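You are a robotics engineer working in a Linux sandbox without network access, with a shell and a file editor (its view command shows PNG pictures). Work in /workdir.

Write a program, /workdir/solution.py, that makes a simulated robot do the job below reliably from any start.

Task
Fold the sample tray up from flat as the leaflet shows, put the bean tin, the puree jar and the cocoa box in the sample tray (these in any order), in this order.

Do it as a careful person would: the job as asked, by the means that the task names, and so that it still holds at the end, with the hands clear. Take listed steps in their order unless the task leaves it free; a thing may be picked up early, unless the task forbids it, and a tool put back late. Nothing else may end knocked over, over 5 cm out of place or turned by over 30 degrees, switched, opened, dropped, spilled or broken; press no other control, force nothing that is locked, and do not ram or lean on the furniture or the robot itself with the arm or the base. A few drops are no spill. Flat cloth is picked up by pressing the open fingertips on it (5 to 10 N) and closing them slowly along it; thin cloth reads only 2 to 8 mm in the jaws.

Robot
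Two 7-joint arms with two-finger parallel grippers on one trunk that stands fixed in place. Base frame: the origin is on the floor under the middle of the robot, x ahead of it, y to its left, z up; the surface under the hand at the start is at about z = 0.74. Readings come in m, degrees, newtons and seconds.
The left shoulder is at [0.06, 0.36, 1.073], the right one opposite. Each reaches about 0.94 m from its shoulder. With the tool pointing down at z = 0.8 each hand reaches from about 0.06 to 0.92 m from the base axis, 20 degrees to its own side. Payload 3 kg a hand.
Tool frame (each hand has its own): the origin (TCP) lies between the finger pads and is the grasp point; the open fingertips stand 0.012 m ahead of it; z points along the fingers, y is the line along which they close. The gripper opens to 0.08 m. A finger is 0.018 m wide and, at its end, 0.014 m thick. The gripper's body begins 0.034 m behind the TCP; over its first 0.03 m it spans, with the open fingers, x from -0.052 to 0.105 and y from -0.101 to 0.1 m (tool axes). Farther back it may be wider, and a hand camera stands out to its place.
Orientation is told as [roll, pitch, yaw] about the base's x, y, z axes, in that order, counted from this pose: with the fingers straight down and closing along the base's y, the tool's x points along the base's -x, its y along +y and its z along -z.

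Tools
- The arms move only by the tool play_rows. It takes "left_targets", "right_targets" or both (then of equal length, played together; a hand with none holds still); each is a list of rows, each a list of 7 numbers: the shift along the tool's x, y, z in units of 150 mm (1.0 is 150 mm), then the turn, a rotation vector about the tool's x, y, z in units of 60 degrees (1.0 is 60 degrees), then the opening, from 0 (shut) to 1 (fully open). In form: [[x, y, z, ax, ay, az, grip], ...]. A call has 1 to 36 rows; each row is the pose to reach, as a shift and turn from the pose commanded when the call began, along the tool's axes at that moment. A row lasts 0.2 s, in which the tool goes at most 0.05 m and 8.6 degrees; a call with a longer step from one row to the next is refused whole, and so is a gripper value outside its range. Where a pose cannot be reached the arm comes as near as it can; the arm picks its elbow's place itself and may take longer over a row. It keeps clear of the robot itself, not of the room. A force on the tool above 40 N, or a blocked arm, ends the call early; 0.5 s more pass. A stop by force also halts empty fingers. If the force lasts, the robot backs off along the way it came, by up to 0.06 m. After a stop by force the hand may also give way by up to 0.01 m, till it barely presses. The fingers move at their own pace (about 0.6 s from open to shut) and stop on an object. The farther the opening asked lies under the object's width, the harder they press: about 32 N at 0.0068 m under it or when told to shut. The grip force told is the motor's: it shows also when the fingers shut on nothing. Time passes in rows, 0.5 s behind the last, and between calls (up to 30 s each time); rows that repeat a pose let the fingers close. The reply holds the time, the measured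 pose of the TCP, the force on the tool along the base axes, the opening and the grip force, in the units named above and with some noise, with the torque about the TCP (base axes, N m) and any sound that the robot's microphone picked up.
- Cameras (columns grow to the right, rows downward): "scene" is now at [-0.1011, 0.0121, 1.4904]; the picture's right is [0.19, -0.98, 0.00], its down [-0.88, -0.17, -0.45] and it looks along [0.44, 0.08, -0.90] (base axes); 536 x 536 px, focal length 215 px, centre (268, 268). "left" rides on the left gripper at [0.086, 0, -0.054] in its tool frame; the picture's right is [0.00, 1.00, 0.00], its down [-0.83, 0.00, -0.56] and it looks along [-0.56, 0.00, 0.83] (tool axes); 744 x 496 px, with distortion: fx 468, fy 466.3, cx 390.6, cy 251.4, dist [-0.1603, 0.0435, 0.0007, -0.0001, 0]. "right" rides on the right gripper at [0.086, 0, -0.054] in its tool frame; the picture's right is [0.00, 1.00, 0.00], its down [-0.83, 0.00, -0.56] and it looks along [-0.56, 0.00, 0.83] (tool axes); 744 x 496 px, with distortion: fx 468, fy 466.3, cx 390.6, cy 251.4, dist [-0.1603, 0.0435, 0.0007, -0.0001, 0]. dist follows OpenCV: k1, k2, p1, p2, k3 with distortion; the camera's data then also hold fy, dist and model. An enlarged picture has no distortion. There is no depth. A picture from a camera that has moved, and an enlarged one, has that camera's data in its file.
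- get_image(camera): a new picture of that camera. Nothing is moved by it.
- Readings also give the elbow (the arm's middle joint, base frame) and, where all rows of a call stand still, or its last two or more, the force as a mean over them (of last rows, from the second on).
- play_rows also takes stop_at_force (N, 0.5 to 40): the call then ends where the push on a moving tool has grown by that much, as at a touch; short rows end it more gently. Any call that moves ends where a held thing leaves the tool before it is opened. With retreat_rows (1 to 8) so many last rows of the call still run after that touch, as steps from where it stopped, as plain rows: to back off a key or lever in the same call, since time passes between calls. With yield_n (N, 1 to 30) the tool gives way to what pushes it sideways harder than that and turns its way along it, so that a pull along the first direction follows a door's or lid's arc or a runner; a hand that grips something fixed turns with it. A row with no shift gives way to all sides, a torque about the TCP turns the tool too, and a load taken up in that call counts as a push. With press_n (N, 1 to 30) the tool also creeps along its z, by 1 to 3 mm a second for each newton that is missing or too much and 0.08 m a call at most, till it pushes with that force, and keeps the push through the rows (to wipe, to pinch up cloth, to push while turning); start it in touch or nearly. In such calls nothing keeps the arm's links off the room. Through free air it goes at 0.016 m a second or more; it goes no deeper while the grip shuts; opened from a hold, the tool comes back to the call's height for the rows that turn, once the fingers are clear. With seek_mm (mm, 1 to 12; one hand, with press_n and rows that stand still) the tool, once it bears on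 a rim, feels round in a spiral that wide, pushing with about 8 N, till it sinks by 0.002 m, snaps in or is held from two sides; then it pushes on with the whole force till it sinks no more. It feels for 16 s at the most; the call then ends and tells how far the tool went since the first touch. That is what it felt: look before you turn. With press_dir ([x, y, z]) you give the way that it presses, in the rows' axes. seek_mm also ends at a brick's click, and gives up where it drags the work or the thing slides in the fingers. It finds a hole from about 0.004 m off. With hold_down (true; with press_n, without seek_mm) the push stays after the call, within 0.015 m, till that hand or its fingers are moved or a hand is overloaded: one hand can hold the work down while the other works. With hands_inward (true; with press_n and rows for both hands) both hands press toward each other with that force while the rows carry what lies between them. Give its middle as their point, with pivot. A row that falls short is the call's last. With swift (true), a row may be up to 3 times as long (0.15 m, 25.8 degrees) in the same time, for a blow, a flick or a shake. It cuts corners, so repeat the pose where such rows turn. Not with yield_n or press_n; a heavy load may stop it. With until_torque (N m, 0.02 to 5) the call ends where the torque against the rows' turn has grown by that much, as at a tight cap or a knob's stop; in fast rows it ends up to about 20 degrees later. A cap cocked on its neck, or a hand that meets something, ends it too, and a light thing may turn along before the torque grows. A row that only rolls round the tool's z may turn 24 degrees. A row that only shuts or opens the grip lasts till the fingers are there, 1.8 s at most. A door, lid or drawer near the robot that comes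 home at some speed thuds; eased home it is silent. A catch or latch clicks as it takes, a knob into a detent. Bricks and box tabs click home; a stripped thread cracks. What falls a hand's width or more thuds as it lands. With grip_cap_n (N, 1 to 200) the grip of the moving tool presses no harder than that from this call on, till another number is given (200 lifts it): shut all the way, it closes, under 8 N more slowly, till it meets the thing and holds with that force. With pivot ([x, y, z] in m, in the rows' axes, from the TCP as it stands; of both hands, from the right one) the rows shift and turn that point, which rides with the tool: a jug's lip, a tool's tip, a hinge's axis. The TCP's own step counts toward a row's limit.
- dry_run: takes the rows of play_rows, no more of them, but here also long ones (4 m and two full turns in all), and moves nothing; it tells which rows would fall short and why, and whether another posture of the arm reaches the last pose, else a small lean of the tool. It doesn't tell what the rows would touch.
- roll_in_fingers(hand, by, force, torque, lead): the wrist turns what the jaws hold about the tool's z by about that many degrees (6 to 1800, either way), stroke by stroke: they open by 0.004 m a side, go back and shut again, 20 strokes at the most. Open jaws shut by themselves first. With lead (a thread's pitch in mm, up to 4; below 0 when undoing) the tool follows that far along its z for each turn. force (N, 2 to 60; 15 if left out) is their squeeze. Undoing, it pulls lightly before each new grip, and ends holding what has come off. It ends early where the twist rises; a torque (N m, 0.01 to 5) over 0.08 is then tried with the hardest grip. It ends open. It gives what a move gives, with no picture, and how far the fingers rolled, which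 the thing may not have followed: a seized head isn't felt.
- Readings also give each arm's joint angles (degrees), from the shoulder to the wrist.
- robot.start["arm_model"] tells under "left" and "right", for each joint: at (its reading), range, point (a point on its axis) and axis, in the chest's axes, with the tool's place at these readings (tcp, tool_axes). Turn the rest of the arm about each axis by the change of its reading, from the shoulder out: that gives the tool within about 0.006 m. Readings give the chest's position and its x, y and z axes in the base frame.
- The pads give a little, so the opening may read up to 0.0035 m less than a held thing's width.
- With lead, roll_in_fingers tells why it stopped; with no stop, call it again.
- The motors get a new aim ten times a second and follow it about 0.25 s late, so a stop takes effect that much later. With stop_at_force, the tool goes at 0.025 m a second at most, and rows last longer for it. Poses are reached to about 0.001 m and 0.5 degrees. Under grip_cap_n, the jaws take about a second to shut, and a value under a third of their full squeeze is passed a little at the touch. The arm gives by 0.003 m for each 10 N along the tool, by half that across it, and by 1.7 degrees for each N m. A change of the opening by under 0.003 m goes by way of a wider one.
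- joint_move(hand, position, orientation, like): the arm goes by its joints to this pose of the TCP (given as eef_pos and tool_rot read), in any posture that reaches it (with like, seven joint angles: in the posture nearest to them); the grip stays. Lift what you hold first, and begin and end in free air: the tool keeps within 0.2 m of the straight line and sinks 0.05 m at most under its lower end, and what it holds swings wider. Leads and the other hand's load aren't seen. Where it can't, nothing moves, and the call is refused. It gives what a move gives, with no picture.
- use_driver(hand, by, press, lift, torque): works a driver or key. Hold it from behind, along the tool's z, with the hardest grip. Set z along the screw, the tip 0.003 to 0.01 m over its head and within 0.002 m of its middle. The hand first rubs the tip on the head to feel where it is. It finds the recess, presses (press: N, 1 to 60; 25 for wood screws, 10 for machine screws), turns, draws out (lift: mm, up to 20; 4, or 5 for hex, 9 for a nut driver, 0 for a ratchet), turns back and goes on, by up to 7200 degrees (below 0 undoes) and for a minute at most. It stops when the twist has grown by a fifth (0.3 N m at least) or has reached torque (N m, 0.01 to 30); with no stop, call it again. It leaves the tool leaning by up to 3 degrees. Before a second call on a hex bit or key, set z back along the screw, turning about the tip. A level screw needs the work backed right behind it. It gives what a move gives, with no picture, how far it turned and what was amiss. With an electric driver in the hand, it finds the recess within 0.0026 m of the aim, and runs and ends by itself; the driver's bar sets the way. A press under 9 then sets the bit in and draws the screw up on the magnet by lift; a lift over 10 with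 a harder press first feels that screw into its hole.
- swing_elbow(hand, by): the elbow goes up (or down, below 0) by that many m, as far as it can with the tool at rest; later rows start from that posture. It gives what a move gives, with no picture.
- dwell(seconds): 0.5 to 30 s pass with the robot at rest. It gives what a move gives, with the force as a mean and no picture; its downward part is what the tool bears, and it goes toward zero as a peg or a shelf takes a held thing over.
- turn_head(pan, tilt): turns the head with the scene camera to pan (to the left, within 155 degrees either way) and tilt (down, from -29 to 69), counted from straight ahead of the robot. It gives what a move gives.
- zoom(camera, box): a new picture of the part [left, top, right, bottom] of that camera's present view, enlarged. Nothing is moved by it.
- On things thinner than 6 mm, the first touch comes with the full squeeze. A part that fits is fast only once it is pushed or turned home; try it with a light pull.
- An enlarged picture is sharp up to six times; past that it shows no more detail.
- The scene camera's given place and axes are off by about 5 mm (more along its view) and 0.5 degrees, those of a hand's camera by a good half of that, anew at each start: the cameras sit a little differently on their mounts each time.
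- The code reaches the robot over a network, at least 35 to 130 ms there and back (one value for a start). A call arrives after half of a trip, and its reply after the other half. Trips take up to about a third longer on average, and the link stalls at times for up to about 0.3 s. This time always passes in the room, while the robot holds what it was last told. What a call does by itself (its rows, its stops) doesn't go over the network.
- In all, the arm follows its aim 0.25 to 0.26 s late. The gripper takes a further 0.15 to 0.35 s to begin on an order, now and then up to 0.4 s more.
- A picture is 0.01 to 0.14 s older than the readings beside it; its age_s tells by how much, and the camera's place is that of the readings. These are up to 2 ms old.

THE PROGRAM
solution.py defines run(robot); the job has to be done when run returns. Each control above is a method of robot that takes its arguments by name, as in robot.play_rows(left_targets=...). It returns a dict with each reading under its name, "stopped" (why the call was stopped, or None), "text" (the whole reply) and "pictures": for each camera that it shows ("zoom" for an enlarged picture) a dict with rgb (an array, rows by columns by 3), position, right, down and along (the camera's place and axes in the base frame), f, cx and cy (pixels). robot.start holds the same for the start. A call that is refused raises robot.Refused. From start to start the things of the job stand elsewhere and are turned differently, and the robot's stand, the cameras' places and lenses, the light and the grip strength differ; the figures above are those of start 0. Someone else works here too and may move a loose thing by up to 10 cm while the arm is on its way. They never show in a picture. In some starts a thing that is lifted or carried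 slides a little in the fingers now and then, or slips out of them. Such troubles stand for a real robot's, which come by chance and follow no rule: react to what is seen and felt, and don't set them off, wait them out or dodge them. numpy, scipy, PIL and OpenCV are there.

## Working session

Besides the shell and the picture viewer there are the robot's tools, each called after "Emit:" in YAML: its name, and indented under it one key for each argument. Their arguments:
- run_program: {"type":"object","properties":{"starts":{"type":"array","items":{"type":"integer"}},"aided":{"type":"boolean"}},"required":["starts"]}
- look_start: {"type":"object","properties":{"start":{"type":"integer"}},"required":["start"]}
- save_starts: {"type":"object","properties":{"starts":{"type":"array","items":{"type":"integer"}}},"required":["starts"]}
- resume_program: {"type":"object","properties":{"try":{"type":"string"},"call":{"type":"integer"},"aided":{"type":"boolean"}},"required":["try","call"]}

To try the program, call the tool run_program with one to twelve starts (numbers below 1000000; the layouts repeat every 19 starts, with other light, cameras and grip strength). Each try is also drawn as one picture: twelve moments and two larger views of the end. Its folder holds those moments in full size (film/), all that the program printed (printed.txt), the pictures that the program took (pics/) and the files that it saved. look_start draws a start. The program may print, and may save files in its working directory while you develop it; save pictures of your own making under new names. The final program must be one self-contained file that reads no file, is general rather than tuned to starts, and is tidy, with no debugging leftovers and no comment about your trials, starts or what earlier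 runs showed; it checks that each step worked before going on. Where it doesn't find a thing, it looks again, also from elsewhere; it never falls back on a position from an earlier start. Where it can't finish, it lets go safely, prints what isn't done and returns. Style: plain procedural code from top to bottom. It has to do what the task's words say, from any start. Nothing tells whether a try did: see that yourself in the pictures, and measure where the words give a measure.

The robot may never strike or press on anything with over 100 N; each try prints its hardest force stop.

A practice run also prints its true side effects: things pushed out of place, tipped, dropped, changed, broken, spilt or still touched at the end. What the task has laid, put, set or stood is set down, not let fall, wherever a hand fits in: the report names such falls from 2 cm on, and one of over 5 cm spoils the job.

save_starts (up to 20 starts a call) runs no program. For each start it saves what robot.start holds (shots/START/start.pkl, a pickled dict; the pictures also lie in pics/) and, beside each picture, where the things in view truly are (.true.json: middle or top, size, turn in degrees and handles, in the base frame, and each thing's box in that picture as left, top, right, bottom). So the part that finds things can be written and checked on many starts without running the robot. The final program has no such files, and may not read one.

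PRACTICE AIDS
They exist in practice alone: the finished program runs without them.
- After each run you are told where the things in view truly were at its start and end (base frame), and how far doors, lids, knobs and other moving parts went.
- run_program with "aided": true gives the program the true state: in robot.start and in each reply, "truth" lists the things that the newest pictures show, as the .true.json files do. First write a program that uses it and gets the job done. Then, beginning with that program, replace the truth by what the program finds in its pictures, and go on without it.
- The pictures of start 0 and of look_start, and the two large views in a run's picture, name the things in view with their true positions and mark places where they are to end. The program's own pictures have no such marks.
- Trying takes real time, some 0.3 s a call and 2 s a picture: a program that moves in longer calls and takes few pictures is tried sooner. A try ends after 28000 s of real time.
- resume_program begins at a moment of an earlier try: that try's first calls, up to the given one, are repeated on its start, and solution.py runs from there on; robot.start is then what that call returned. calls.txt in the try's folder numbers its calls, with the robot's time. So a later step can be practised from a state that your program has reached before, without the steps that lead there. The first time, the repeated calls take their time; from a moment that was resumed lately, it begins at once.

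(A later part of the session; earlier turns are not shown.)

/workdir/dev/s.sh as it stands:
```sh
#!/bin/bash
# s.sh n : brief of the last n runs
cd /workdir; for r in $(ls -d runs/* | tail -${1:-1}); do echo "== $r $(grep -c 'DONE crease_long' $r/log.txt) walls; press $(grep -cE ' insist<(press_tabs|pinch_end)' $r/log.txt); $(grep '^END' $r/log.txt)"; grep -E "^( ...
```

Emit:
run_program:
  starts: [1007,1008,1001,1004,1006,1010,1012,1013,1014,1015,1016,1017]
  aided: true

```text
start 1007: the program ran to its end; ended at 1082 s after 560 calls; force stops 0; side effects: none; picture: runs/067_start1007/film.png
truly, at the start (base frame, m): sample tray middle [0.496, 0.041, 0.741], turned 84.0 degrees; bean tin middle [0.476, 0.354, 0.765], turned 27.0 degrees; sample tray inside top [0.492, 0.041, 0.742], turned 84.0 degrees; puree jar middle [0.576, -0.257, 0.764], turned 158.0 degrees; cocoa box middle [0.36, -0.274, 0.763], turned -75.0 degrees; sample tray left inner wall middle [0.474, -0.154, 0.741], turned to 0.0 degrees (shut 90.0, open 0.0); sample tray left wall top middle [0.478, -0.123, 0.741], turned to 0.0 degrees (shut 90.0, open 0.0); sample tray right front ear middle [0.603, 0.163, 0.741], turned to 0.0 degrees (shut 90.0, open 0.0); sample tray left front ear middle [0.574, -0.101, 0.741], turned to 0.0 degrees (shut 90.0, open 0.0); sample tray left outer wall middle [0.481, -0.093, 0.741], turned to 0.0 degrees (shut 90.0, open 0.0); leaflet middle [0.806, 0.039, 0.873], turned -94.0 degrees; sample tray right inner wall middle [0.517, 0.235, 0.741], turned to 0.0 degrees (shut 90.0, open 0.0); sample tray right wall top middle [0.514, 0.205, 0.741], turned to 0.0 degrees (shut 90.0, open 0.0); sample tray right outer wall middle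 [0.51, 0.175, 0.741], turned to 0.0 degrees (shut 90.0, open 0.0); sample tray left back ear middle [0.389, -0.081, 0.741], turned to 0.0 degrees (shut 90.0, open 0.0); sample tray front wall middle [0.59, 0.031, 0.741], turned to 0.0 degrees (shut 90.0, open 0.0)
truly, at the end (base frame, m): sample tray middle [0.441, -0.001, 0.741], turned 89.0 degrees; bean tin middle [0.442, 0.057, 0.767], turned -64.0 degrees; sample tray inside top [0.437, -0.001, 0.742], turned 89.0 degrees; puree jar middle [0.44, -0.061, 0.766], turned -114.0 degrees; cocoa box middle [0.442, -0.002, 0.765], turned -1.0 degrees
truly, parts that move: sample tray left inner wall turns from 90 (shut) to 0 (open) degrees: 0 at the start, 0 to 137.6 on the way, 92.2 at the end; sample tray left wall top turns from 90 (shut) to 0 (open) degrees: 0 at the start, 0 to 88.6 on the way, 87.1 at the end; sample tray right front ear turns from 90 (shut) to 0 (open) degrees: 0 at the start, -22.8 to 148.7 on the way, 89.6 at the end; sample tray left front ear turns from 90 (shut) to 0 (open) degrees: 0 at the start, -22.8 to 150.3 on the way, 89.6 at the end; sample tray left outer wall turns from 90 (shut) to 0 (open) degrees: 0 at the start, 0 to 90.6 on the way, 89.5 at the end; sample tray right inner wall turns from 90 (shut) to 0 (open) degrees: 0 at the start, 0 to 138.6 on the way, 91.7 at the end; sample tray right wall top turns from 90 (shut) to 0 (open) degrees: 0 at the start, 0 to 88.9 on the way, 87.6 at the end; sample tray right outer wall turns from 90 (shut) to 0 (open) degrees: 0 at the start, -0.1 to 90.6 on the way, 89.5 at the end

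start 1008: the program ran to its end; ended at 1275 s after 621 calls; force stops 1, the hardest at 40 N; side effects: none; picture: runs/067_start1008/film.png
truly, at the start (base frame, m): sample tray middle [0.519, 0.003, 0.741], turned -58.0 degrees; bean tin middle [0.496, 0.425, 0.765], turned 161.0 degrees; sample tray inside top [0.522, 0.005, 0.742], turned -58.0 degrees; puree jar middle [0.513, -0.305, 0.764], turned 155.0 degrees; cocoa box middle [0.407, -0.384, 0.763], turned -166.0 degrees; sample tray right inner wall middle [0.623, -0.163, 0.741], turned to 0.0 degrees (shut 90.0, open 0.0); sample tray right front ear middle [0.511, -0.159, 0.741], turned to 0.0 degrees (shut 90.0, open 0.0); sample tray right wall top middle [0.607, -0.137, 0.741], turned to 0.0 degrees (shut 90.0, open 0.0); sample tray right outer wall middle [0.59, -0.111, 0.741], turned to 0.0 degrees (shut 90.0, open 0.0); sample tray right back ear middle [0.668, -0.061, 0.741], turned to 0.0 degrees (shut 90.0, open 0.0); sample tray left back ear middle [0.527, 0.165, 0.741], turned to 0.0 degrees (shut 90.0, open 0.0); leaflet middle [0.795, -0.048, 0.873], turned -95.0 degrees; sample tray back wall middle [0.599, 0.053, 0.741], turned to 0.0 degrees (shut 90.0, open 0.0); sample tray front wall middle [0.439, -0.048, 0.741], turned to 0.0 degrees (shut 90.0, open 0.0); sample tray left outer wall middle [0.448, 0.117, 0.741], turned to 0.0 degrees (shut 90.0, open 0.0); sample tray left wall top middle [0.431, 0.143, 0.741], turned to 0.0 degrees (shut 90.0, open 0.0)
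truly, at the end (base frame, m): sample tray middle [0.43, 0.035, 0.741], turned -84.0 degrees; bean tin middle [0.424, 0.093, 0.767], turned 77.0 degrees; sample tray inside top [0.434, 0.035, 0.742], turned -84.0 degrees; puree jar middle [0.435, -0.022, 0.766], turned -110.0 degrees; cocoa box middle [0.429, 0.038, 0.765], turned -174.0 degrees
truly, parts that move: sample tray right inner wall turns from 90 (shut) to 0 (open) degrees: 0 at the start, 0 to 144.4 on the way, 92.7 at the end; sample tray right front ear turns from 90 (shut) to 0 (open) degrees: 0 at the start, -21.5 to 153.6 on the way, 89.5 at the end; sample tray right wall top turns from 90 (shut) to 0 (open) degrees: 0 at the start, -3.1 to 87 on the way, 86.5 at the end; sample tray right outer wall turns from 90 (shut) to 0 (open) degrees: 0 at the start, 0 to 90.5 on the way, 89.5 at the end; sample tray right back ear turns from 90 (shut) to 0 (open) degrees: 0 at the start, -27.7 to 146.5 on the way, 89.5 at the end; sample tray left back ear turns from 90 (shut) to 0 (open) degrees: 0 at the start, -27.7 to 146.6 on the way, 89.5 at the end; sample tray back wall turns from 90 (shut) to 0 (open) degrees: 0 at the start, 0 to 149.4 on the way, 84.6 at the end; sample tray front wall turns from 90 (shut) to 0 (open) degrees: 0 at the start, 0 to 146.8 on the way, 84.6 at the end

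start 1001: the program ran to its end; ended at 887 s after 431 calls; force stops 1, the hardest at 40 N; side effects: none; picture: runs/067_start1001/film.png
truly, at the start (base frame, m): sample tray middle [0.695, 0.114, 0.741], turned -122.0 degrees; bean tin middle [0.614, 0.408, 0.765], turned 163.0 degrees; sample tray inside top [0.699, 0.112, 0.742], turned -122.0 degrees; puree jar middle [0.714, -0.269, 0.764], turned 4.0 degrees; cocoa box middle [0.623, -0.42, 0.763], turned 169.0 degrees; sample tray right inner wall middle [0.591, -0.052, 0.741], turned to 0.0 degrees (shut 90.0, open 0.0); sample tray right wall top middle [0.607, -0.027, 0.741], turned to 0.0 degrees (shut 90.0, open 0.0); sample tray right outer wall middle [0.624, 0.0, 0.741], turned to 0.0 degrees (shut 90.0, open 0.0); sample tray right back ear middle [0.704, -0.048, 0.741], turned to 0.0 degrees (shut 90.0, open 0.0); sample tray front wall middle [0.615, 0.164, 0.741], turned to 0.0 degrees (shut 90.0, open 0.0); sample tray right front ear middle [0.546, 0.05, 0.741], turned to 0.0 degrees (shut 90.0, open 0.0); sample tray left front ear middle [0.687, 0.276, 0.741], turned to 0.0 degrees (shut 90.0, open 0.0); sample tray left outer wall middle [0.766, 0.228, 0.741], turned to 0.0 degrees (shut 90.0, open 0.0)
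truly, at the end (base frame, m): sample tray middle [0.569, 0.005, 0.741], turned -91.0 degrees; bean tin middle [0.572, 0.064, 0.767], turned 72.0 degrees; sample tray inside top [0.573, 0.005, 0.742], turned -91.0 degrees; puree jar middle [0.567, -0.053, 0.766], turned 93.0 degrees; cocoa box middle [0.571, 0.005, 0.765], turned 179.0 degrees
truly, parts that move: sample tray right inner wall turns from 90 (shut) to 0 (open) degrees: 0 at the start, 0 to 135 on the way, 92.4 at the end; sample tray right wall top turns from 90 (shut) to 0 (open) degrees: 0 at the start, -0.3 to 88.4 on the way, 86.9 at the end; sample tray right outer wall turns from 90 (shut) to 0 (open) degrees: 0 at the start, 0 to 90.5 on the way, 89.5 at the end; sample tray right back ear turns from 90 (shut) to 0 (open) degrees: 0 at the start, -20.6 to 144.5 on the way, 89.5 at the end; sample tray front wall turns from 90 (shut) to 0 (open) degrees: 0 at the start, 0 to 147.2 on the way, 85.6 at the end; sample tray right front ear turns from 90 (shut) to 0 (open) degrees: 0 at the start, -22.7 to 152.7 on the way, 89.5 at the end; sample tray left front ear turns from 90 (shut) to 0 (open) degrees: 0 at the start, -22.7 to 151.1 on the way, 89.5 at the end; sample tray left outer wall turns from 90 (shut) to 0 (open) degrees: 0 at the start, -0.1 to 90.5 on the way, 89.5 at the end

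start 1004: the program ran to its end; ended at 1137 s after 584 calls; force stops 0; side effects: none; picture: runs/067_start1004/film.png
truly, at the start (base frame, m): sample tray middle [0.379, 0.025, 0.741], turned -118.0 degrees; bean tin middle [0.603, 0.456, 0.765], turned -162.0 degrees; sample tray inside top [0.382, 0.023, 0.742], turned -118.0 degrees; puree jar middle [0.376, -0.235, 0.764], turned -19.0 degrees; cocoa box middle [0.467, -0.286, 0.763], turned 123.0 degrees; sample tray left inner wall middle [0.471, 0.197, 0.741], turned to 0.0 degrees (shut 90.0, open 0.0); sample tray left wall top middle [0.457, 0.171, 0.741], turned to 0.0 degrees (shut 90.0, open 0.0); leaflet middle [0.706, 0.098, 0.873], turned -102.0 degrees; sample tray left outer wall middle [0.442, 0.144, 0.741], turned to 0.0 degrees (shut 90.0, open 0.0); sample tray left back ear middle [0.524, 0.098, 0.741], turned to 0.0 degrees (shut 90.0, open 0.0); sample tray left front ear middle [0.36, 0.186, 0.741], turned to 0.0 degrees (shut 90.0, open 0.0); sample tray back wall middle [0.462, -0.02, 0.741], turned to 0.0 degrees (shut 90.0, open 0.0); sample tray right back ear middle [0.398, -0.136, 0.741], turned to 0.0 degrees (shut 90.0, open 0.0); sample tray front wall middle [0.295, 0.07, 0.741], turned to 0.0 degrees (shut 90.0, open 0.0); espresso cup middle [0.81, 0.41, 0.768], turned -10.0 degrees; sample tray right inner wall middle [0.286, -0.147, 0.741], turned to 0.0 degrees (shut 90.0, open 0.0)
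truly, at the end (base frame, m): sample tray middle [0.349, -0.003, 0.741], turned -90.0 degrees; bean tin middle [0.35, 0.056, 0.767], turned 106.0 degrees; sample tray inside top [0.353, -0.003, 0.742], turned -90.0 degrees; puree jar middle [0.349, -0.061, 0.766], turned 71.0 degrees; cocoa box middle [0.35, -0.004, 0.765], turned 180.0 degrees
truly, parts that move: sample tray left inner wall turns from 90 (shut) to 0 (open) degrees: 0 at the start, -0.1 to 136.5 on the way, 92.4 at the end; sample tray left wall top turns from 90 (shut) to 0 (open) degrees: 0 at the start, 0 to 88.2 on the way, 86.9 at the end; sample tray left outer wall turns from 90 (shut) to 0 (open) degrees: 0 at the start, -0.1 to 90.5 on the way, 89.5 at the end; sample tray left back ear turns from 90 (shut) to 0 (open) degrees: 0 at the start, -20.2 to 143.9 on the way, 89.6 at the end; sample tray left front ear turns from 90 (shut) to 0 (open) degrees: 0 at the start, -27.7 to 144.7 on the way, 89.5 at the end; sample tray back wall turns from 90 (shut) to 0 (open) degrees: 0 at the start, 0 to 146.4 on the way, 86.6 at the end; sample tray right back ear turns from 90 (shut) to 0 (open) degrees: 0 at the start, -20.2 to 149.2 on the way, 89.6 at the end; sample tray front wall turns from 90 (shut) to 0 (open) degrees: 0 at the start, 0 to 149.7 on the way, 85.2 at the end

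start 1006: the program ran to its end; ended at 1029 s after 526 calls; force stops 2, the hardest at 40 N; side effects: none; picture: runs/067_start1006/film.png
truly, at the start (base frame, m): sample tray middle [0.468, 0.157, 0.741], turned -108.0 degrees; bean tin middle [0.628, 0.451, 0.765], turned 137.0 degrees; sample tray inside top [0.472, 0.156, 0.742], turned -108.0 degrees; puree jar middle [0.543, -0.155, 0.764], turned -148.0 degrees; cocoa box middle [0.58, -0.276, 0.763], turned 145.0 degrees; sample tray left inner wall middle [0.53, 0.343, 0.741], turned to 0.0 degrees (shut 90.0, open 0.0); sample tray left wall top middle [0.52, 0.314, 0.741], turned to 0.0 degrees (shut 90.0, open 0.0); sample tray left outer wall middle [0.511, 0.285, 0.741], turned to 0.0 degrees (shut 90.0, open 0.0); sample tray left front ear middle [0.422, 0.312, 0.741], turned to 0.0 degrees (shut 90.0, open 0.0); sample tray left back ear middle [0.598, 0.254, 0.741], turned to 0.0 degrees (shut 90.0, open 0.0); sample tray right back ear middle [0.515, 0.002, 0.741], turned to 0.0 degrees (shut 90.0, open 0.0); sample tray right inner wall middle [0.407, -0.029, 0.741], turned to 0.0 degrees (shut 90.0, open 0.0); sample tray front wall middle [0.378, 0.187, 0.741], turned to 0.0 degrees (shut 90.0, open 0.0); sample tray right wall top middle [0.416, 0.0, 0.741], turned to 0.0 degrees (shut 90.0, open 0.0); sample tray right outer wall middle [0.426, 0.029, 0.741], turned to 0.0 degrees (shut 90.0, open 0.0); sample tray back wall middle [0.558, 0.127, 0.741], turned to 0.0 degrees (shut 90.0, open 0.0)
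truly, at the end (base frame, m): sample tray middle [0.478, 0.017, 0.741], turned -91.0 degrees; bean tin middle [0.479, 0.073, 0.767], turned 46.0 degrees; sample tray inside top [0.482, 0.017, 0.742], turned -91.0 degrees; puree jar middle [0.475, -0.042, 0.766], turned -57.0 degrees; cocoa box middle [0.475, 0.016, 0.765], turned 180.0 degrees
truly, parts that move: sample tray left inner wall turns from 90 (shut) to 0 (open) degrees: 0 at the start, 0 to 137.3 on the way, 91.4 at the end; sample tray left wall top turns from 90 (shut) to 0 (open) degrees: 0 at the start, 0 to 89.1 on the way, 87.8 at the end; sample tray left outer wall turns from 90 (shut) to 0 (open) degrees: 0 at the start, -0.1 to 90.6 on the way, 89.5 at the end; sample tray left front ear turns from 90 (shut) to 0 (open) degrees: 0 at the start, -20.4 to 147.6 on the way, 89.6 at the end; sample tray left back ear turns from 90 (shut) to 0 (open) degrees: 0 at the start, -24.2 to 147.2 on the way, 89.6 at the end; sample tray right back ear turns from 90 (shut) to 0 (open) degrees: 0 at the start, -24.2 to 147.3 on the way, 89.6 at the end; sample tray right inner wall turns from 90 (shut) to 0 (open) degrees: 0 at the start, -0.1 to 138.1 on the way, 92.2 at the end; sample tray front wall turns from 90 (shut) to 0 (open) degrees: 0 at the start, 0 to 146.4 on the way, 87 at the end

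start 1010: the program ran to its end; ended at 1269 s after 645 calls; force stops 3, the hardest at 40 N; side effects: none; picture: runs/067_start1010/film.png
truly, at the start (base frame, m): sample tray middle [0.467, -0.231, 0.741], turned -80.0 degrees; bean tin middle [0.348, 0.465, 0.765], turned 31.0 degrees; sample tray inside top [0.471, -0.23, 0.742], turned -80.0 degrees; puree jar middle [0.303, -0.216, 0.764], turned -17.0 degrees; cocoa box middle [0.517, 0.074, 0.763], turned -54.0 degrees; sample tray back wall middle [0.56, -0.214, 0.741], turned to 0.0 degrees (shut 90.0, open 0.0); leaflet middle [0.798, 0.002, 0.873], turned -93.0 degrees; sample tray right outer wall middle [0.491, -0.363, 0.741], turned to 0.0 degrees (shut 90.0, open 0.0); sample tray right back ear middle [0.582, -0.345, 0.741], turned to 0.0 degrees (shut 90.0, open 0.0); sample tray front wall middle [0.374, -0.248, 0.741], turned to 0.0 degrees (shut 90.0, open 0.0); sample tray right wall top middle [0.496, -0.393, 0.741], turned to 0.0 degrees (shut 90.0, open 0.0); sample tray left outer wall middle [0.442, -0.099, 0.741], turned to 0.0 degrees (shut 90.0, open 0.0); sample tray right front ear middle [0.399, -0.378, 0.741], turned to 0.0 degrees (shut 90.0, open 0.0); sample tray left back ear middle [0.534, -0.083, 0.741], turned to 0.0 degrees (shut 90.0, open 0.0); sample tray right inner wall middle [0.502, -0.423, 0.741], turned to 0.0 degrees (shut 90.0, open 0.0); sample tray left wall top middle [0.437, -0.068, 0.741], turned to 0.0 degrees (shut 90.0, open 0.0)
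truly, at the end (base frame, m): sample tray middle [0.441, -0.008, 0.741], turned -89.0 degrees; bean tin middle [0.441, 0.051, 0.767], turned -45.0 degrees; sample tray inside top [0.445, -0.008, 0.742], turned -89.0 degrees; puree jar middle [0.44, -0.069, 0.766], turned 93.0 degrees; cocoa box middle [0.44, -0.008, 0.765], turned -179.0 degrees
truly, parts that move: sample tray back wall turns from 90 (shut) to 0 (open) degrees: 0 at the start, 0 to 147.7 on the way, 87 at the end; sample tray right outer wall turns from 90 (shut) to 0 (open) degrees: 0 at the start, -0.1 to 90.6 on the way, 89.5 at the end; sample tray right back ear turns from 90 (shut) to 0 (open) degrees: 0 at the start, -24.1 to 149.2 on the way, 89.6 at the end; sample tray front wall turns from 90 (shut) to 0 (open) degrees: 0 at the start, 0 to 149.9 on the way, 87.2 at the end; sample tray right wall top turns from 90 (shut) to 0 (open) degrees: 0 at the start, 0 to 88.4 on the way, 86.8 at the end; sample tray left outer wall turns from 90 (shut) to 0 (open) degrees: 0 at the start, -0.1 to 90.6 on the way, 89.5 at the end; sample tray right front ear turns from 90 (shut) to 0 (open) degrees: 0 at the start, -27.7 to 150.1 on the way, 89.6 at the end; sample tray left back ear turns from 90 (shut) to 0 (open) degrees: 0 at the start, -24.1 to 148.7 on the way, 89.6 at the end

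start 1012: the program ran to its end; ended at 958 s after 481 calls; force stops 1, the hardest at 40 N; side effects: none; picture: runs/067_start1012/film.png
truly, at the start (base frame, m): sample tray middle [0.461, -0.065, 0.741], turned 125.0 degrees; bean tin middle [0.463, 0.293, 0.765], turned -154.0 degrees; sample tray inside top [0.458, -0.067, 0.742], turned 125.0 degrees; puree jar middle [0.378, -0.362, 0.764], turned 64.0 degrees; cocoa box middle [0.49, -0.28, 0.763], turned -54.0 degrees; sample tray right front ear middle [0.461, 0.097, 0.741], turned to 0.0 degrees (shut 90.0, open 0.0); sample tray front wall middle [0.539, -0.011, 0.741], turned to 0.0 degrees (shut 90.0, open 0.0); sample tray right outer wall middle [0.384, 0.045, 0.741], turned to 0.0 degrees (shut 90.0, open 0.0); sample tray right wall top middle [0.366, 0.07, 0.741], turned to 0.0 degrees (shut 90.0, open 0.0); sample tray left back ear middle [0.462, -0.227, 0.741], turned to 0.0 degrees (shut 90.0, open 0.0); sample tray right inner wall middle [0.349, 0.095, 0.741], turned to 0.0 degrees (shut 90.0, open 0.0); sample tray left inner wall middle [0.574, -0.225, 0.741], turned to 0.0 degrees (shut 90.0, open 0.0); sample tray left wall top middle [0.556, -0.2, 0.741], turned to 0.0 degrees (shut 90.0, open 0.0); sample tray left outer wall middle [0.539, -0.175, 0.741], turned to 0.0 degrees (shut 90.0, open 0.0); sample tray right back ear middle [0.309, -0.01, 0.741], turned to 0.0 degrees (shut 90.0, open 0.0); sample tray back wall middle [0.384, -0.119, 0.741], turned to 0.0 degrees (shut 90.0, open 0.0)
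truly, at the end (base frame, m): sample tray middle [0.46, -0.002, 0.741], turned 90.0 degrees; bean tin middle [0.462, 0.062, 0.767], turned 113.0 degrees; sample tray inside top [0.456, -0.002, 0.742], turned 90.0 degrees; puree jar middle [0.458, -0.06, 0.766], turned 153.0 degrees; cocoa box middle [0.461, -0.002, 0.765], turned -1.0 degrees
truly, parts that move: sample tray right front ear turns from 90 (shut) to 0 (open) degrees: 0 at the start, -25.9 to 146.9 on the way, 89.6 at the end; sample tray front wall turns from 90 (shut) to 0 (open) degrees: 0 at the start, 0 to 148.4 on the way, 87.1 at the end; sample tray right outer wall turns from 90 (shut) to 0 (open) degrees: 0 at the start, 0 to 90.6 on the way, 89.5 at the end; sample tray right wall top turns from 90 (shut) to 0 (open) degrees: 0 at the start, 0 to 89.8 on the way, 88.5 at the end; sample tray left back ear turns from 90 (shut) to 0 (open) degrees: 0 at the start, -21.4 to 151.7 on the way, 89.6 at the end; sample tray right inner wall turns from 90 (shut) to 0 (open) degrees: 0 at the start, 0 to 137.7 on the way, 90.8 at the end; sample tray left inner wall turns from 90 (shut) to 0 (open) degrees: 0 at the start, 0 to 136.4 on the way, 92.5 at the end; sample tray left wall top turns from 90 (shut) to 0 (open) degrees: 0 at the start, 0 to 88.2 on the way, 86.8 at the end

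start 1013: the program ran to its end; ended at 923 s after 477 calls; force stops 0; side effects: none; picture: runs/067_start1013/film.png
truly, at the start (base frame, m): sample tray middle [0.439, 0.051, 0.741], turned -125.0 degrees; bean tin middle [0.406, 0.418, 0.765], turned 130.0 degrees; sample tray inside top [0.443, 0.049, 0.742], turned -125.0 degrees; puree jar middle [0.317, -0.173, 0.764], turned 150.0 degrees; cocoa box middle [0.573, -0.136, 0.763], turned 43.0 degrees; sample tray left inner wall middle [0.552, 0.211, 0.741], turned to 0.0 degrees (shut 90.0, open 0.0); sample tray left wall top middle [0.535, 0.186, 0.741], turned to 0.0 degrees (shut 90.0, open 0.0); sample tray left outer wall middle [0.517, 0.161, 0.741], turned to 0.0 degrees (shut 90.0, open 0.0); sample tray left back ear middle [0.592, 0.106, 0.741], turned to 0.0 degrees (shut 90.0, open 0.0); sample tray left front ear middle [0.44, 0.214, 0.741], turned to 0.0 degrees (shut 90.0, open 0.0); leaflet middle [0.802, -0.025, 0.873], turned -94.0 degrees; sample tray right back ear middle [0.439, -0.111, 0.741], turned to 0.0 degrees (shut 90.0, open 0.0); espresso cup middle [0.86, 0.41, 0.768], turned -10.0 degrees; sample tray back wall middle [0.517, -0.003, 0.741], turned to 0.0 degrees (shut 90.0, open 0.0); sample tray right outer wall middle [0.362, -0.058, 0.741], turned to 0.0 degrees (shut 90.0, open 0.0); sample tray front wall middle [0.362, 0.106, 0.741], turned to 0.0 degrees (shut 90.0, open 0.0)
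truly, at the end (base frame, m): sample tray middle [0.438, 0.0, 0.741], turned -90.0 degrees; bean tin middle [0.442, 0.059, 0.767], turned 40.0 degrees; sample tray inside top [0.442, 0.0, 0.742], turned -90.0 degrees; puree jar middle [0.437, -0.058, 0.766], turned -119.0 degrees; cocoa box middle [0.44, 0.0, 0.765], turned 1.0 degrees
truly, parts that move: sample tray left inner wall turns from 90 (shut) to 0 (open) degrees: 0 at the start, 0 to 137.3 on the way, 91.1 at the end; sample tray left wall top turns from 90 (shut) to 0 (open) degrees: 0 at the start, 0 to 89.5 on the way, 88.2 at the end; sample tray left outer wall turns from 90 (shut) to 0 (open) degrees: 0 at the start, 0 to 90.6 on the way, 89.5 at the end; sample tray left back ear turns from 90 (shut) to 0 (open) degrees: 0 at the start, -25.1 to 146.4 on the way, 89.6 at the end; sample tray left front ear turns from 90 (shut) to 0 (open) degrees: 0 at the start, -20.9 to 147.2 on the way, 89.5 at the end; sample tray right back ear turns from 90 (shut) to 0 (open) degrees: 0 at the start, -25.1 to 145.4 on the way, 89.6 at the end; sample tray back wall turns from 90 (shut) to 0 (open) degrees: 0 at the start, 0 to 148.1 on the way, 86.7 at the end; sample tray right outer wall turns from 90 (shut) to 0 (open) degrees: 0 at the start, 0 to 90.5 on the way, 89.5 at the end

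start 1014: the program ran to its end; ended at 1018 s after 515 calls; force stops 0; side effects: none; picture: runs/067_start1014/film.png
truly, at the start (base frame, m): sample tray middle [0.495, 0.129, 0.741], turned -93.0 degrees; bean tin middle [0.367, 0.384, 0.765], turned -105.0 degrees; sample tray inside top [0.499, 0.129, 0.742], turned -93.0 degrees; puree jar middle [0.53, -0.154, 0.764], turned 101.0 degrees; cocoa box middle [0.377, -0.363, 0.763], turned 157.0 degrees; sample tray left wall top middle [0.504, 0.294, 0.741], turned to 0.0 degrees (shut 90.0, open 0.0); sample tray left outer wall middle [0.502, 0.263, 0.741], turned to 0.0 degrees (shut 90.0, open 0.0); sample tray left back ear middle [0.595, 0.256, 0.741], turned to 0.0 degrees (shut 90.0, open 0.0); sample tray left inner wall middle [0.506, 0.324, 0.741], turned to 0.0 degrees (shut 90.0, open 0.0); sample tray left front ear middle [0.41, 0.267, 0.741], turned to 0.0 degrees (shut 90.0, open 0.0); sample tray back wall middle [0.589, 0.124, 0.741], turned to 0.0 degrees (shut 90.0, open 0.0); leaflet middle [0.739, 0.073, 0.873], turned -89.0 degrees; sample tray front wall middle [0.4, 0.134, 0.741], turned to 0.0 degrees (shut 90.0, open 0.0); sample tray right inner wall middle [0.483, -0.066, 0.741], turned to 0.0 degrees (shut 90.0, open 0.0); sample tray right wall top middle [0.485, -0.036, 0.741], turned to 0.0 degrees (shut 90.0, open 0.0); sample tray right outer wall middle [0.487, -0.005, 0.741], turned to 0.0 degrees (shut 90.0, open 0.0)
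truly, at the end (base frame, m): sample tray middle [0.409, 0.001, 0.741], turned -90.0 degrees; bean tin middle [0.411, 0.059, 0.767], turned 165.0 degrees; sample tray inside top [0.413, 0.001, 0.742], turned -90.0 degrees; puree jar middle [0.407, -0.056, 0.766], turned -170.0 degrees; cocoa box middle [0.411, 0.001, 0.765], turned 179.0 degrees
truly, parts that move: sample tray left wall top turns from 90 (shut) to 0 (open) degrees: 0 at the start, 0 to 88.3 on the way, 87.1 at the end; sample tray left outer wall turns from 90 (shut) to 0 (open) degrees: 0 at the start, -0.1 to 90.6 on the way, 89.5 at the end; sample tray left back ear turns from 90 (shut) to 0 (open) degrees: 0 at the start, -26 to 147.5 on the way, 89.6 at the end; sample tray left inner wall turns from 90 (shut) to 0 (open) degrees: 0 at the start, 0 to 138 on the way, 92.2 at the end; sample tray left front ear turns from 90 (shut) to 0 (open) degrees: 0 at the start, -21.6 to 148.5 on the way, 89.6 at the end; sample tray back wall turns from 90 (shut) to 0 (open) degrees: 0 at the start, 0 to 148.4 on the way, 87 at the end; sample tray front wall turns from 90 (shut) to 0 (open) degrees: 0 at the start, 0 to 146.9 on the way, 87.7 at the end; sample tray right inner wall turns from 90 (shut) to 0 (open) degrees: 0 at the start, 0 to 137.1 on the way, 91.9 at the end

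start 1015: the program ran to its end; ended at 1027 s after 549 calls; force stops 1, the hardest at 40 N; side effects: none; picture: runs/067_start1015/film.png
truly, at the start (base frame, m): sample tray middle [0.431, -0.073, 0.741], turned 55.0 degrees; bean tin middle [0.496, 0.321, 0.765], turned 160.0 degrees; sample tray inside top [0.428, -0.071, 0.742], turned 55.0 degrees; puree jar middle [0.588, -0.433, 0.764], turned -2.0 degrees; cocoa box middle [0.441, -0.465, 0.763], turned -84.0 degrees; sample tray right back ear middle [0.43, 0.089, 0.741], turned to 0.0 degrees (shut 90.0, open 0.0); sample tray back wall middle [0.353, -0.02, 0.741], turned to 0.0 degrees (shut 90.0, open 0.0); sample tray right outer wall middle [0.507, 0.037, 0.741], turned to 0.0 degrees (shut 90.0, open 0.0); sample tray right wall top middle [0.525, 0.063, 0.741], turned to 0.0 degrees (shut 90.0, open 0.0); sample tray right inner wall middle [0.542, 0.088, 0.741], turned to 0.0 degrees (shut 90.0, open 0.0); sample tray right front ear middle [0.583, -0.017, 0.741], turned to 0.0 degrees (shut 90.0, open 0.0); sample tray front wall middle [0.509, -0.127, 0.741], turned to 0.0 degrees (shut 90.0, open 0.0); sample tray left front ear middle [0.432, -0.236, 0.741], turned to 0.0 degrees (shut 90.0, open 0.0); sample tray left back ear middle [0.279, -0.13, 0.741], turned to 0.0 degrees (shut 90.0, open 0.0); sample tray left outer wall middle [0.355, -0.184, 0.741], turned to 0.0 degrees (shut 90.0, open 0.0); sample tray left inner wall middle [0.32, -0.235, 0.741], turned to 0.0 degrees (shut 90.0, open 0.0)
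truly, at the end (base frame, m): sample tray middle [0.422, -0.003, 0.741], turned 91.0 degrees; bean tin middle [0.421, 0.055, 0.767], turned 71.0 degrees; sample tray inside top [0.418, -0.003, 0.742], turned 91.0 degrees; puree jar middle [0.425, -0.063, 0.766], turned 28.0 degrees; cocoa box middle [0.421, -0.002, 0.765], turned 1.0 degrees
truly, parts that move: sample tray right back ear turns from 90 (shut) to 0 (open) degrees: 0 at the start, -30 to 150.6 on the way, 89.6 at the end; sample tray back wall turns from 90 (shut) to 0 (open) degrees: 0 at the start, 0 to 150.7 on the way, 87.8 at the end; sample tray right outer wall turns from 90 (shut) to 0 (open) degrees: 0 at the start, -0.1 to 90.6 on the way, 89.5 at the end; sample tray right wall top turns from 90 (shut) to 0 (open) degrees: 0 at the start, 0 to 88.3 on the way, 87.1 at the end; sample tray right inner wall turns from 90 (shut) to 0 (open) degrees: 0 at the start, 0 to 139 on the way, 92.2 at the end; sample tray right front ear turns from 90 (shut) to 0 (open) degrees: 0 at the start, -25.6 to 144.1 on the way, 89.6 at the end; sample tray front wall turns from 90 (shut) to 0 (open) degrees: 0 at the start, 0 to 148.3 on the way, 87.9 at the end; sample tray left front ear turns from 90 (shut) to 0 (open) degrees: 0 at the start, -25.6 to 149.1 on the way, 89.6 at the end

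start 1016: the program ran to its end; ended at 1040 s after 546 calls; force stops 2, the hardest at 40 N; side effects: none; picture: runs/067_start1016/film.png
truly, at the start (base frame, m): sample tray middle [0.358, -0.079, 0.741], turned 87.0 degrees; bean tin middle [0.414, 0.308, 0.765], turned -17.0 degrees; sample tray inside top [0.354, -0.078, 0.742], turned 87.0 degrees; puree jar middle [0.555, -0.297, 0.764], turned -79.0 degrees; cocoa box middle [0.579, -0.381, 0.763], turned 123.0 degrees; sample tray left inner wall middle [0.35, -0.274, 0.741], turned to 0.0 degrees (shut 90.0, open 0.0); sample tray left wall top middle [0.351, -0.244, 0.741], turned to 0.0 degrees (shut 90.0, open 0.0); sample tray left front ear middle [0.445, -0.216, 0.741], turned to 0.0 degrees (shut 90.0, open 0.0); sample tray left outer wall middle [0.352, -0.213, 0.741], turned to 0.0 degrees (shut 90.0, open 0.0); sample tray left back ear middle [0.26, -0.207, 0.741], turned to 0.0 degrees (shut 90.0, open 0.0); sample tray right front ear middle [0.457, 0.05, 0.741], turned to 0.0 degrees (shut 90.0, open 0.0); sample tray right inner wall middle [0.367, 0.117, 0.741], turned to 0.0 degrees (shut 90.0, open 0.0); sample tray right wall top middle [0.366, 0.087, 0.741], turned to 0.0 degrees (shut 90.0, open 0.0); sample tray right outer wall middle [0.365, 0.056, 0.741], turned to 0.0 degrees (shut 90.0, open 0.0); sample tray front wall middle [0.453, -0.083, 0.741], turned to 0.0 degrees (shut 90.0, open 0.0); leaflet middle [0.753, -0.086, 0.873], turned -92.0 degrees
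truly, at the end (base frame, m): sample tray middle [0.417, 0.001, 0.741], turned 90.0 degrees; bean tin middle [0.416, 0.055, 0.767], turned -106.0 degrees; sample tray inside top [0.413, 0.001, 0.742], turned 90.0 degrees; puree jar middle [0.414, -0.057, 0.766], turned -23.0 degrees; cocoa box middle [0.417, 0.003, 0.765], turned 180.0 degrees
truly, parts that move: sample tray left inner wall turns from 90 (shut) to 0 (open) degrees: 0 at the start, 0 to 137 on the way, 91.4 at the end; sample tray left wall top turns from 90 (shut) to 0 (open) degrees: 0 at the start, 0 to 89.3 on the way, 87.9 at the end; sample tray left front ear turns from 90 (shut) to 0 (open) degrees: 0 at the start, -25.6 to 144.7 on the way, 89.6 at the end; sample tray left outer wall turns from 90 (shut) to 0 (open) degrees: 0 at the start, 0 to 90.6 on the way, 89.5 at the end; sample tray left back ear turns from 90 (shut) to 0 (open) degrees: 0 at the start, -26 to 153.5 on the way, 89.6 at the end; sample tray right front ear turns from 90 (shut) to 0 (open) degrees: 0 at the start, -25.6 to 143.7 on the way, 89.6 at the end; sample tray right inner wall turns from 90 (shut) to 0 (open) degrees: 0 at the start, 0 to 136.3 on the way, 92.3 at the end; sample tray right wall top turns from 90 (shut) to 0 (open) degrees: 0 at the start, -0.3 to 88.2 on the way, 86.9 at the end

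start 1017: the program ran to its end; ended at 971 s after 482 calls; force stops 0; side effects: none; picture: runs/067_start1017/film.png
truly, at the start (base frame, m): sample tray middle [0.526, 0.138, 0.741], turned -111.0 degrees; bean tin middle [0.362, 0.355, 0.765], turned 42.0 degrees; sample tray inside top [0.53, 0.136, 0.742], turned -111.0 degrees; puree jar middle [0.489, -0.357, 0.764], turned 104.0 degrees; cocoa box middle [0.527, -0.197, 0.763], turned 127.0 degrees; sample tray front wall middle [0.438, 0.171, 0.741], turned to 0.0 degrees (shut 90.0, open 0.0); sample tray left front ear middle [0.486, 0.295, 0.741], turned to 0.0 degrees (shut 90.0, open 0.0); sample tray left outer wall middle [0.574, 0.263, 0.741], turned to 0.0 degrees (shut 90.0, open 0.0); sample tray left wall top middle [0.584, 0.292, 0.741], turned to 0.0 degrees (shut 90.0, open 0.0); sample tray left inner wall middle [0.595, 0.321, 0.741], turned to 0.0 degrees (shut 90.0, open 0.0); sample tray back wall middle [0.615, 0.104, 0.741], turned to 0.0 degrees (shut 90.0, open 0.0); sample tray left back ear middle [0.66, 0.229, 0.741], turned to 0.0 degrees (shut 90.0, open 0.0); sample tray right front ear middle [0.392, 0.046, 0.741], turned to 0.0 degrees (shut 90.0, open 0.0); sample tray right outer wall middle [0.479, 0.012, 0.741], turned to 0.0 degrees (shut 90.0, open 0.0); sample tray right wall top middle [0.468, -0.017, 0.741], turned to 0.0 degrees (shut 90.0, open 0.0); sample tray right back ear middle [0.566, -0.02, 0.741], turned to 0.0 degrees (shut 90.0, open 0.0)
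truly, at the end (base frame, m): sample tray middle [0.438, 0.0, 0.741], turned -89.0 degrees; bean tin middle [0.44, 0.059, 0.767], turned -47.0 degrees; sample tray inside top [0.442, 0.0, 0.742], turned -89.0 degrees; puree jar middle [0.439, -0.054, 0.766], turned -165.0 degrees; cocoa box middle [0.438, 0.001, 0.765], turned -180.0 degrees
truly, parts that move: sample tray front wall turns from 90 (shut) to 0 (open) degrees: 0 at the start, 0 to 146.1 on the way, 86.5 at the end; sample tray left front ear turns from 90 (shut) to 0 (open) degrees: 0 at the start, -19.3 to 147.7 on the way, 89.6 at the end; sample tray left outer wall turns from 90 (shut) to 0 (open) degrees: 0 at the start, 0 to 90.6 on the way, 89.5 at the end; sample tray left wall top turns from 90 (shut) to 0 (open) degrees: 0 at the start, 0 to 88.2 on the way, 86.9 at the end; sample tray left inner wall turns from 90 (shut) to 0 (open) degrees: 0 at the start, 0 to 138.3 on the way, 92.3 at the end; sample tray back wall turns from 90 (shut) to 0 (open) degrees: 0 at the start, 0 to 149.7 on the way, 88.4 at the end; sample tray left back ear turns from 90 (shut) to 0 (open) degrees: 0 at the start, -27.7 to 145.2 on the way, 89.6 at the end; sample tray right front ear turns from 90 (shut) to 0 (open) degrees: 0 at the start, -19.3 to 144.4 on the way, 89.6 at the end
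```

```bash
cd /workdir; H=8 C=150 dev/s.sh 12 | grep -v "^INSIDE\|^ \[" ; echo; grep -E "^(INSPECT|DONE|SAY|RAISE)" runs/067_start1008/log.txt | cut -c1-190 | sed -n 8,45p
```

```text
== runs/067_start1001 2 walls; press 26; END 431 cpu 30.5 wall 23:32:14 from 23:18:32
#103 touch_down<lift_panel r [-148.2 -63.3 0.3] F [-0.4 -0.9 -0.5] g0.0 stopped in row 10 (right hand): STOP 40 N  t177 j1,8
SAY 431 The tray is folded and all three things stand in it.
== runs/067_start1004 3 walls; press 35; END 584 cpu 38.3 wall 23:34:58 from 23:18:32
SAY 530 put the bean tin in the tray: the bean tin is not in the fingers.
SAY 584 The tray is folded and all three things stand in it.
== runs/067_start1006 2 walls; press 34; END 526 cpu 35.9 wall 23:34:23 from 23:18:51
#145 touch_down<lift_panel r [-146.6 -64.8 0.5] F [1.1 -0.3 -0.4] g0.0 stopped in row 9 (right hand): STOP 40 N  t237 j3,3
#304 meet_edge<lift_panel r [1.0 -241.6 0.5] F [0.3 -3.4 -0.4] g4.0 stopped in row 2 (right hand): STOP 40 N  t604 j17,5
SAY 500 put the puree jar in the tray: the fingers met something beside the puree jar.
SAY 526 The tray is folded and all three things stand in it.
== runs/067_start1007 3 walls; press 38; END 560 cpu 38.8 wall 23:34:50 from 23:18:32
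SAY 560 The tray is folded and all three things stand in it.
== runs/067_start1008 2 walls; press 120; END 621 cpu 38.1 wall 23:38:07 from 23:19:17
SAY 301 lock the right end wall: the end wall is not folded between the fingers.
#496 touch_down<lift_panel l [-0.6 247.6 0.3] F [-0.4 -0.3 0.4] g14.0 stopped in row 13 (left hand): STOP 40 N  t1032 j5,6
SAY 621 The tray is folded and all three things stand in it.
== runs/067_start1010 3 walls; press 31; END 645 cpu 44.3 wall 23:37:26 from 23:19:13
#457 meet_edge<lift_panel l [1.9 236.5 0.3] F [-0.6 0.2 0.0] g0.3 stopped in row 3 (left hand): STOP 40 N  t918 j3,3
#473 touch_down<lift_panel l [-0.0 247.4 0.7] F [-0.4 0.5 -0.2] g14.3 stopped in row 12 (left hand): STOP 40 N  t949 j3,4
#483 meet_edge<lift_panel l [-0.5 240.7 0.3] F [0.5 1.0 -0.6] g0.0 stopped in row 3 (left hand): STOP 40 N  t967 j3,4
SAY 590 put the bean tin in the tray: the bean tin is not in the fingers.
SAY 645 The tray is folded and all three things stand in it.
== runs/067_start1012 2 walls; press 29; END 481 cpu 34.3 wall 23:33:10 from 23:19:15
#59 slide<bring_blank l [75.5 139.9 2.4] F [0.7 0.5 2.2] g79.9 r [-18.6 -64.7 2.3] F [0.3 -0.6 0.4] g79.7 stopped in row 2 (left hand): STOP 40 N  t10
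SAY 481 The tray is folded and all three things stand in it.
== runs/067_start1013 2 walls; press 26; END 477 cpu 34.6 wall 23:32:49 from 23:18:51
SAY 477 The tray is folded and all three things stand in it.
== runs/067_start1014 2 walls; press 24; END 515 cpu 37.5 wall 23:34:06 from 23:19:16
SAY 515 The tray is folded and all three things stand in it.
== runs/067_start1015 3 walls; press 31; END 549 cpu 34.5 wall 23:34:08 from 23:18:49
#29 slide<bring_blank l [-85.1 134.7 2.3] F [-0.3 0.3 0.2] g80.2 r [10.5 -65.6 2.4] F [-0.1 0.4 1.0] g80.1 stopped in row 4 (right hand): STOP 40 N  t
SAY 549 The tray is folded and all three things stand in it.
== runs/067_start1016 3 walls; press 26; END 546 cpu 36.6 wall 23:34:01 from 23:18:32
#36 slide<bring_blank l [5.5 121.7 2.0] F [0.7 0.4 -0.4] g79.5 r [8.0 -103.6 2.5] F [-0.2 0.6 1.0] g79.7 stopped in row 12 (right hand): STOP 40 N  t5
#59 slide<bring_blank l [42.7 176.6 2.5] F [-0.3 -0.9 0.7] g79.6 r [54.6 -44.7 2.3] F [0.1 0.2 0.3] g79.8 stopped in row 3 (right hand): STOP 40 N  t9
SAY 546 The tray is folded and all three things stand in it.
== runs/067_start1017 2 walls; press 31; END 482 cpu 35.0 wall 23:33:39 from 23:18:50
SAY 482 The tray is folded and all three things stand in it.

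INSPECT 152 [418.9 -2.8 2.0] [88] TRUE [419 -3 2.0] fw=87 lfe=-9 rfe=-9
DONE crease_long_wall 177 None
INSPECT 181 [417.8 -3.4 1.2] [88 89] TRUE [418 -3 1.0] bw=89 fw=87 lbe=-13 lfe=-9 rbe=-13 rfe=-9
INSPECT 191 [418.3 -3.4 1.2] [87 90] TRUE [418 -3 1.0] bw=89 fw=87 lbe=-13 lfe=-9 rbe=-13 rfe=-9
DONE drag 198 None
INSPECT 211 [436.5 0.2 0.0] [87 89] TRUE [437 0 0.0] bw=89 fw=88 lbe=-13 lfe=-9 rbe=-13 rfe=-9
INSPECT 231 [438.5 -0.3 0.8] [85 90 89 94] TRUE [438 0 1.0] bw=89 fw=85 lbe=-13 lfe=-9 rbe=87 rfe=92
INSPECT 240 [438.5 -0.3 0.8] [85 90 89 94] TRUE [438 0 1.0] bw=89 fw=85 lbe=-13 lfe=-9 rbe=87 rfe=92
INSPECT 261 [438.5 0.7 0.8] [86 88 90 94 86 87] TRUE [438 1 1.0] bw=88 fw=86 lbe=87 lfe=88 rbe=87 rfe=92
INSPECT 270 [438.5 1.2 0.8] [86 89 89 94 86 88] TRUE [438 1 1.0] bw=88 fw=86 lbe=87 lfe=88 rbe=87 rfe=92
DONE roll_end 297 None
RAISE press_tabs the end wall is not folded between the fingers
SAY 301 Trying to lock the right end wall: the end wall is not folded between the fingers.
DONE move_thing 323 None
INSPECT 333 [432.8 35.7 5.4] [82 84 38 48 30 105] TRUE [433 36 5.0] bw=83 fw=82 lbe=40 lfe=49 rbe=87 rfe=89 riw=86 row=48
DONE roll_end 347 None
DONE press_tabs 449 None
INSPECT 458 [431.3 35.6 5.6] [84 86 40 50 90 68] TRUE [431 35 5.0] bw=85 fw=85 lbe=40 lfe=50 rbe=90 rfe=90 riw=92 row=90 rwt=87
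INSPECT 468 [431.3 35.6 5.6] [84 86 41 51] TRUE [431 35 5.0] bw=85 fw=85 lbe=40 lfe=50 rbe=90 rfe=90 riw=92 row=90 rwt=87
INSPECT 492 [430.8 35.6 5.6] [84 86 86 86] TRUE [430 35 5.0] bw=84 fw=85 lbe=85 lfe=85 rbe=90 rfe=90 riw=92 row=90 rwt=87
DONE roll_end 524 None
DONE press_tabs 538 None
INSPECT 546 [430.4 36.0 5.6] [84 86 90 68] TRUE [430 35 6.0] bw=85 fw=85 lbe=90 lfe=90 liw=92 low=90 lwt=87 rbe=90 rfe=90 riw=93 row=90 rwt=87
INSPECT 549 [429.9 36.0 5.6] [84 85] TRUE [430 35 6.0] bw=85 fw=85 lbe=90 lfe=90 liw=92 low=90 lwt=87 rbe=90 rfe=90 riw=93 row=90 rwt=87
DONE move_thing 567 None
INSPECT 571 [429.9 36.0 5.6] [84 85] TRUE [430 35 6.0] bw=85 fw=85 lbe=90 lfe=90 liw=92 low=90 lwt=87 rbe=90 rfe=90 riw=93 row=90 rwt=87
INSPECT 574 [430.4 36.0 5.6] [84 86] TRUE [430 35 6.0] bw=85 fw=85 lbe=90 lfe=90 liw=92 low=90 lwt=87 rbe=90 rfe=90 riw=93 row=90 rwt=87
DONE move_thing 592 None
INSPECT 595 [429.9 36.0 5.6] [84 85] TRUE [430 35 6.0] bw=85 fw=85 lbe=90 lfe=90 liw=92 low=90 lwt=87 rbe=90 rfe=90 riw=93 row=90 rwt=86
INSPECT 598 [429.9 35.5 5.6] [84 85] TRUE [430 35 6.0] bw=85 fw=85 lbe=90 lfe=90 liw=92 low=90 lwt=87 rbe=90 rfe=90 riw=93 row=90 rwt=86
DONE move_thing 616 None
INSPECT 619 [430.4 36.0 5.6] [84 86] TRUE [430 35 6.0] bw=85 fw=85 lbe=90 lfe=90 liw=92 low=90 lwt=87 rbe=90 rfe=90 riw=93 row=90 rwt=86
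SAY 621 The tray is folded and all three things stand in it.
```

```bash
cd /workdir; L=runs/067_start1008/log.txt; grep -E "^#(27[5-9]|28[0-9]|29[0-9]|30[0-4]) " $L | cut -c1-165 | awk 'NR<6||NR>15'; grep -n "click" $L | cut -c1-200; for x in "1004 530" "1010 590" "1006 500"; do set -- $x; echo == $1; awk -v n=$2 '/^#/{k=substr($1,2)+0} k>n-16&&k<n+12' runs/067_start$1/log.txt | grep -E "SURVEY|GRASP|^#$2 |^#$(($2-1)) |^#$(($2-2)) " | cut -c1-200; done
```

```text
#275 hold_tray<lift_panel l [0.7 69.0 11.8] F [-0.5 -0.1 -0.3] g0.0 stopped in row 12 (left hand): F changed by as much as was asked t570 j14,6
#276 bear_down<hold_tray l [2.1 68.7 11.6] F [1.1 5.3 21.9] g0.0 t572 j14,6
#277 lift_panel<raise_fresh_end r [-0.5 -241.7 1.7] F [-0.4 0.0 0.0] g0.0 t573 j14,6
#278 meet_edge<lift_panel r [-0.7 -242.0 1.4] F [1.0 -0.1 0.6] g0.0 t574 j14,6
#279 meet_edge<lift_panel r [-0.7 -242.1 1.4] F [-0.4 -0.6 -0.3] g0.0 t575 j14,6
#290 meet_edge<lift_panel r [-0.1 -237.2 0.2] F [0.6 -3.4 3.1] g0.0 t589 j14,6
#291 meet_edge<lift_panel r [-0.1 -237.0 0.2] F [1.5 -4.3 0.1] g0.0 t590 j14,6
#292 lift_panel<raise_fresh_end r [-0.7 -183.9 46.2] F [1.3 -1.3 0.7] g0.0 t597 j14,14
#293 raise_fresh_end<roll_end r [-0.4 -143.4 43.6] F [0.5 -1.3 1.9] g72.2 t605 j14,60
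#294 raise_fresh_end<roll_end r [-0.3 -131.8 44.6] F [0.7 -0.8 1.8] g72.3 t606 j14,60
#295 raise_fresh_end<roll_end r [-0.3 -105.1 52.0] F [-0.3 -0.3 1.4] g40.5 t609 j14,61
#296 roll_end<close_end r [-0.7 -89.6 30.0] F [-0.2 0.8 0.4] g55.0 t612 j14,40
#297 roll_end<close_end r [0.8 -92.7 31.3] F [-2.1 19.7 16.8] g48.0 t614 j14,2
#298 insist<pinch_end r [0.4 -93.8 28.3] F [0.7 22.0 7.4] g46.4 t616 j14,1
#299 insist<pinch_end r [-0.7 -95.9 24.8] F [0.4 19.4 0.3] g46.1 t618 j14,1
#300 insist<pinch_end r [-1.4 -97.7 21.6] F [-0.6 15.2 0.0] g41.0 t621 j14,-0
#301 insist<pinch_end r [-1.8 -100.1 20.2] F [-0.9 13.9 -1.9] g37.0 t623 j14,-2
#302 let_go<keep_trying l [1.6 63.1 12.4] F [-0.6 -10.1 20.6] g12.0 t625 j14,-2
#303 let_go<keep_trying l [-1.1 68.6 67.3] F [-0.0 -0.4 1.7] g12.0 t628 j21,-1
#304 let_go<keep_trying r [-0.4 -103.6 22.9] F [0.4 0.4 0.8] g49.4 t630 j20,-0
489:#448 insist<press_tabs r [0.9 -103.7 12.8] F [-7.3 -2.7 29.9] g6.8 heard: click click t904 j21,-25
584:#537 insist<press_tabs l [1.3 104.0 12.8] F [-3.7 2.9 24.8] g6.5 heard: click click t1110 j2,6
== 1004
SURVEY 523 [350.1 -2.6 -0.1] tin [612 462 0] e9,6 jar [431 -394 0] e1,-4 edge [198.0 0.0 0.0] 366.0
#528 grasp<pack l [254.0 461.3 19.7] F [-0.1 0.6 -0.7] g80.1 t1021 j-12,-15
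#529 grasp<pack l [254.0 461.1 19.8] F [-0.1 0.1 0.5] g0.0 t1026 j-12,-15
#530 grasp<pack l [254.0 461.1 19.8] F [-1.3 -0.1 0.6] g79.7 t1028 j-12,-15
SURVEY 540 [349.6 -2.6 -0.1] tin [682 434 0] e9,7 jar [431 -394 0] e1,-4 edge [198.0 0.0 0.0] 366.0
== 1010
SURVEY 583 [440.7 -8.3 1.0] tin [340 462 0] e-8,-3 jar [345 -523 0] e7,-4 edge [248.0 0.0 1.0] 428.7
#588 grasp<pack l [-83.2 476.8 20.0] F [0.1 -0.3 0.6] g80.0 t1162 j-1,-12
#589 grasp<pack l [-83.1 476.7 20.1] F [-0.0 -0.7 -0.3] g0.3 t1165 j-1,-12
#590 grasp<pack l [-83.1 476.7 20.1] F [-0.3 0.0 0.1] g80.2 t1167 j-1,-12
SURVEY 600 [440.7 -8.3 1.0] tin [378 388 0] e-8,-3 jar [345 -523 0] e7,-4 edge [248.0 0.0 1.0] 428.7
== 1006
SURVEY 494 [477.4 16.5 -0.7] jar [654 -157 0] e-4,3 edge [298.0 0.0 0.0] 466.0
#498 grasp<pack get_image right
#499 grasp<pack r [184.1 -173.2 76.9] F [-1.2 -1.1 0.2] g80.1 t970 j-18,4
#500 grasp<pack r [183.9 -173.1 49.3] F [0.7 0.6 0.0] g80.1 stopped in row 7 (right hand): F changed by as much as was asked t972 j-18,4
SURVEY 509 [477.4 16.5 -0.7] jar [657 -89 0] e-4,2 edge [298.0 0.0 0.0] 466.0
```

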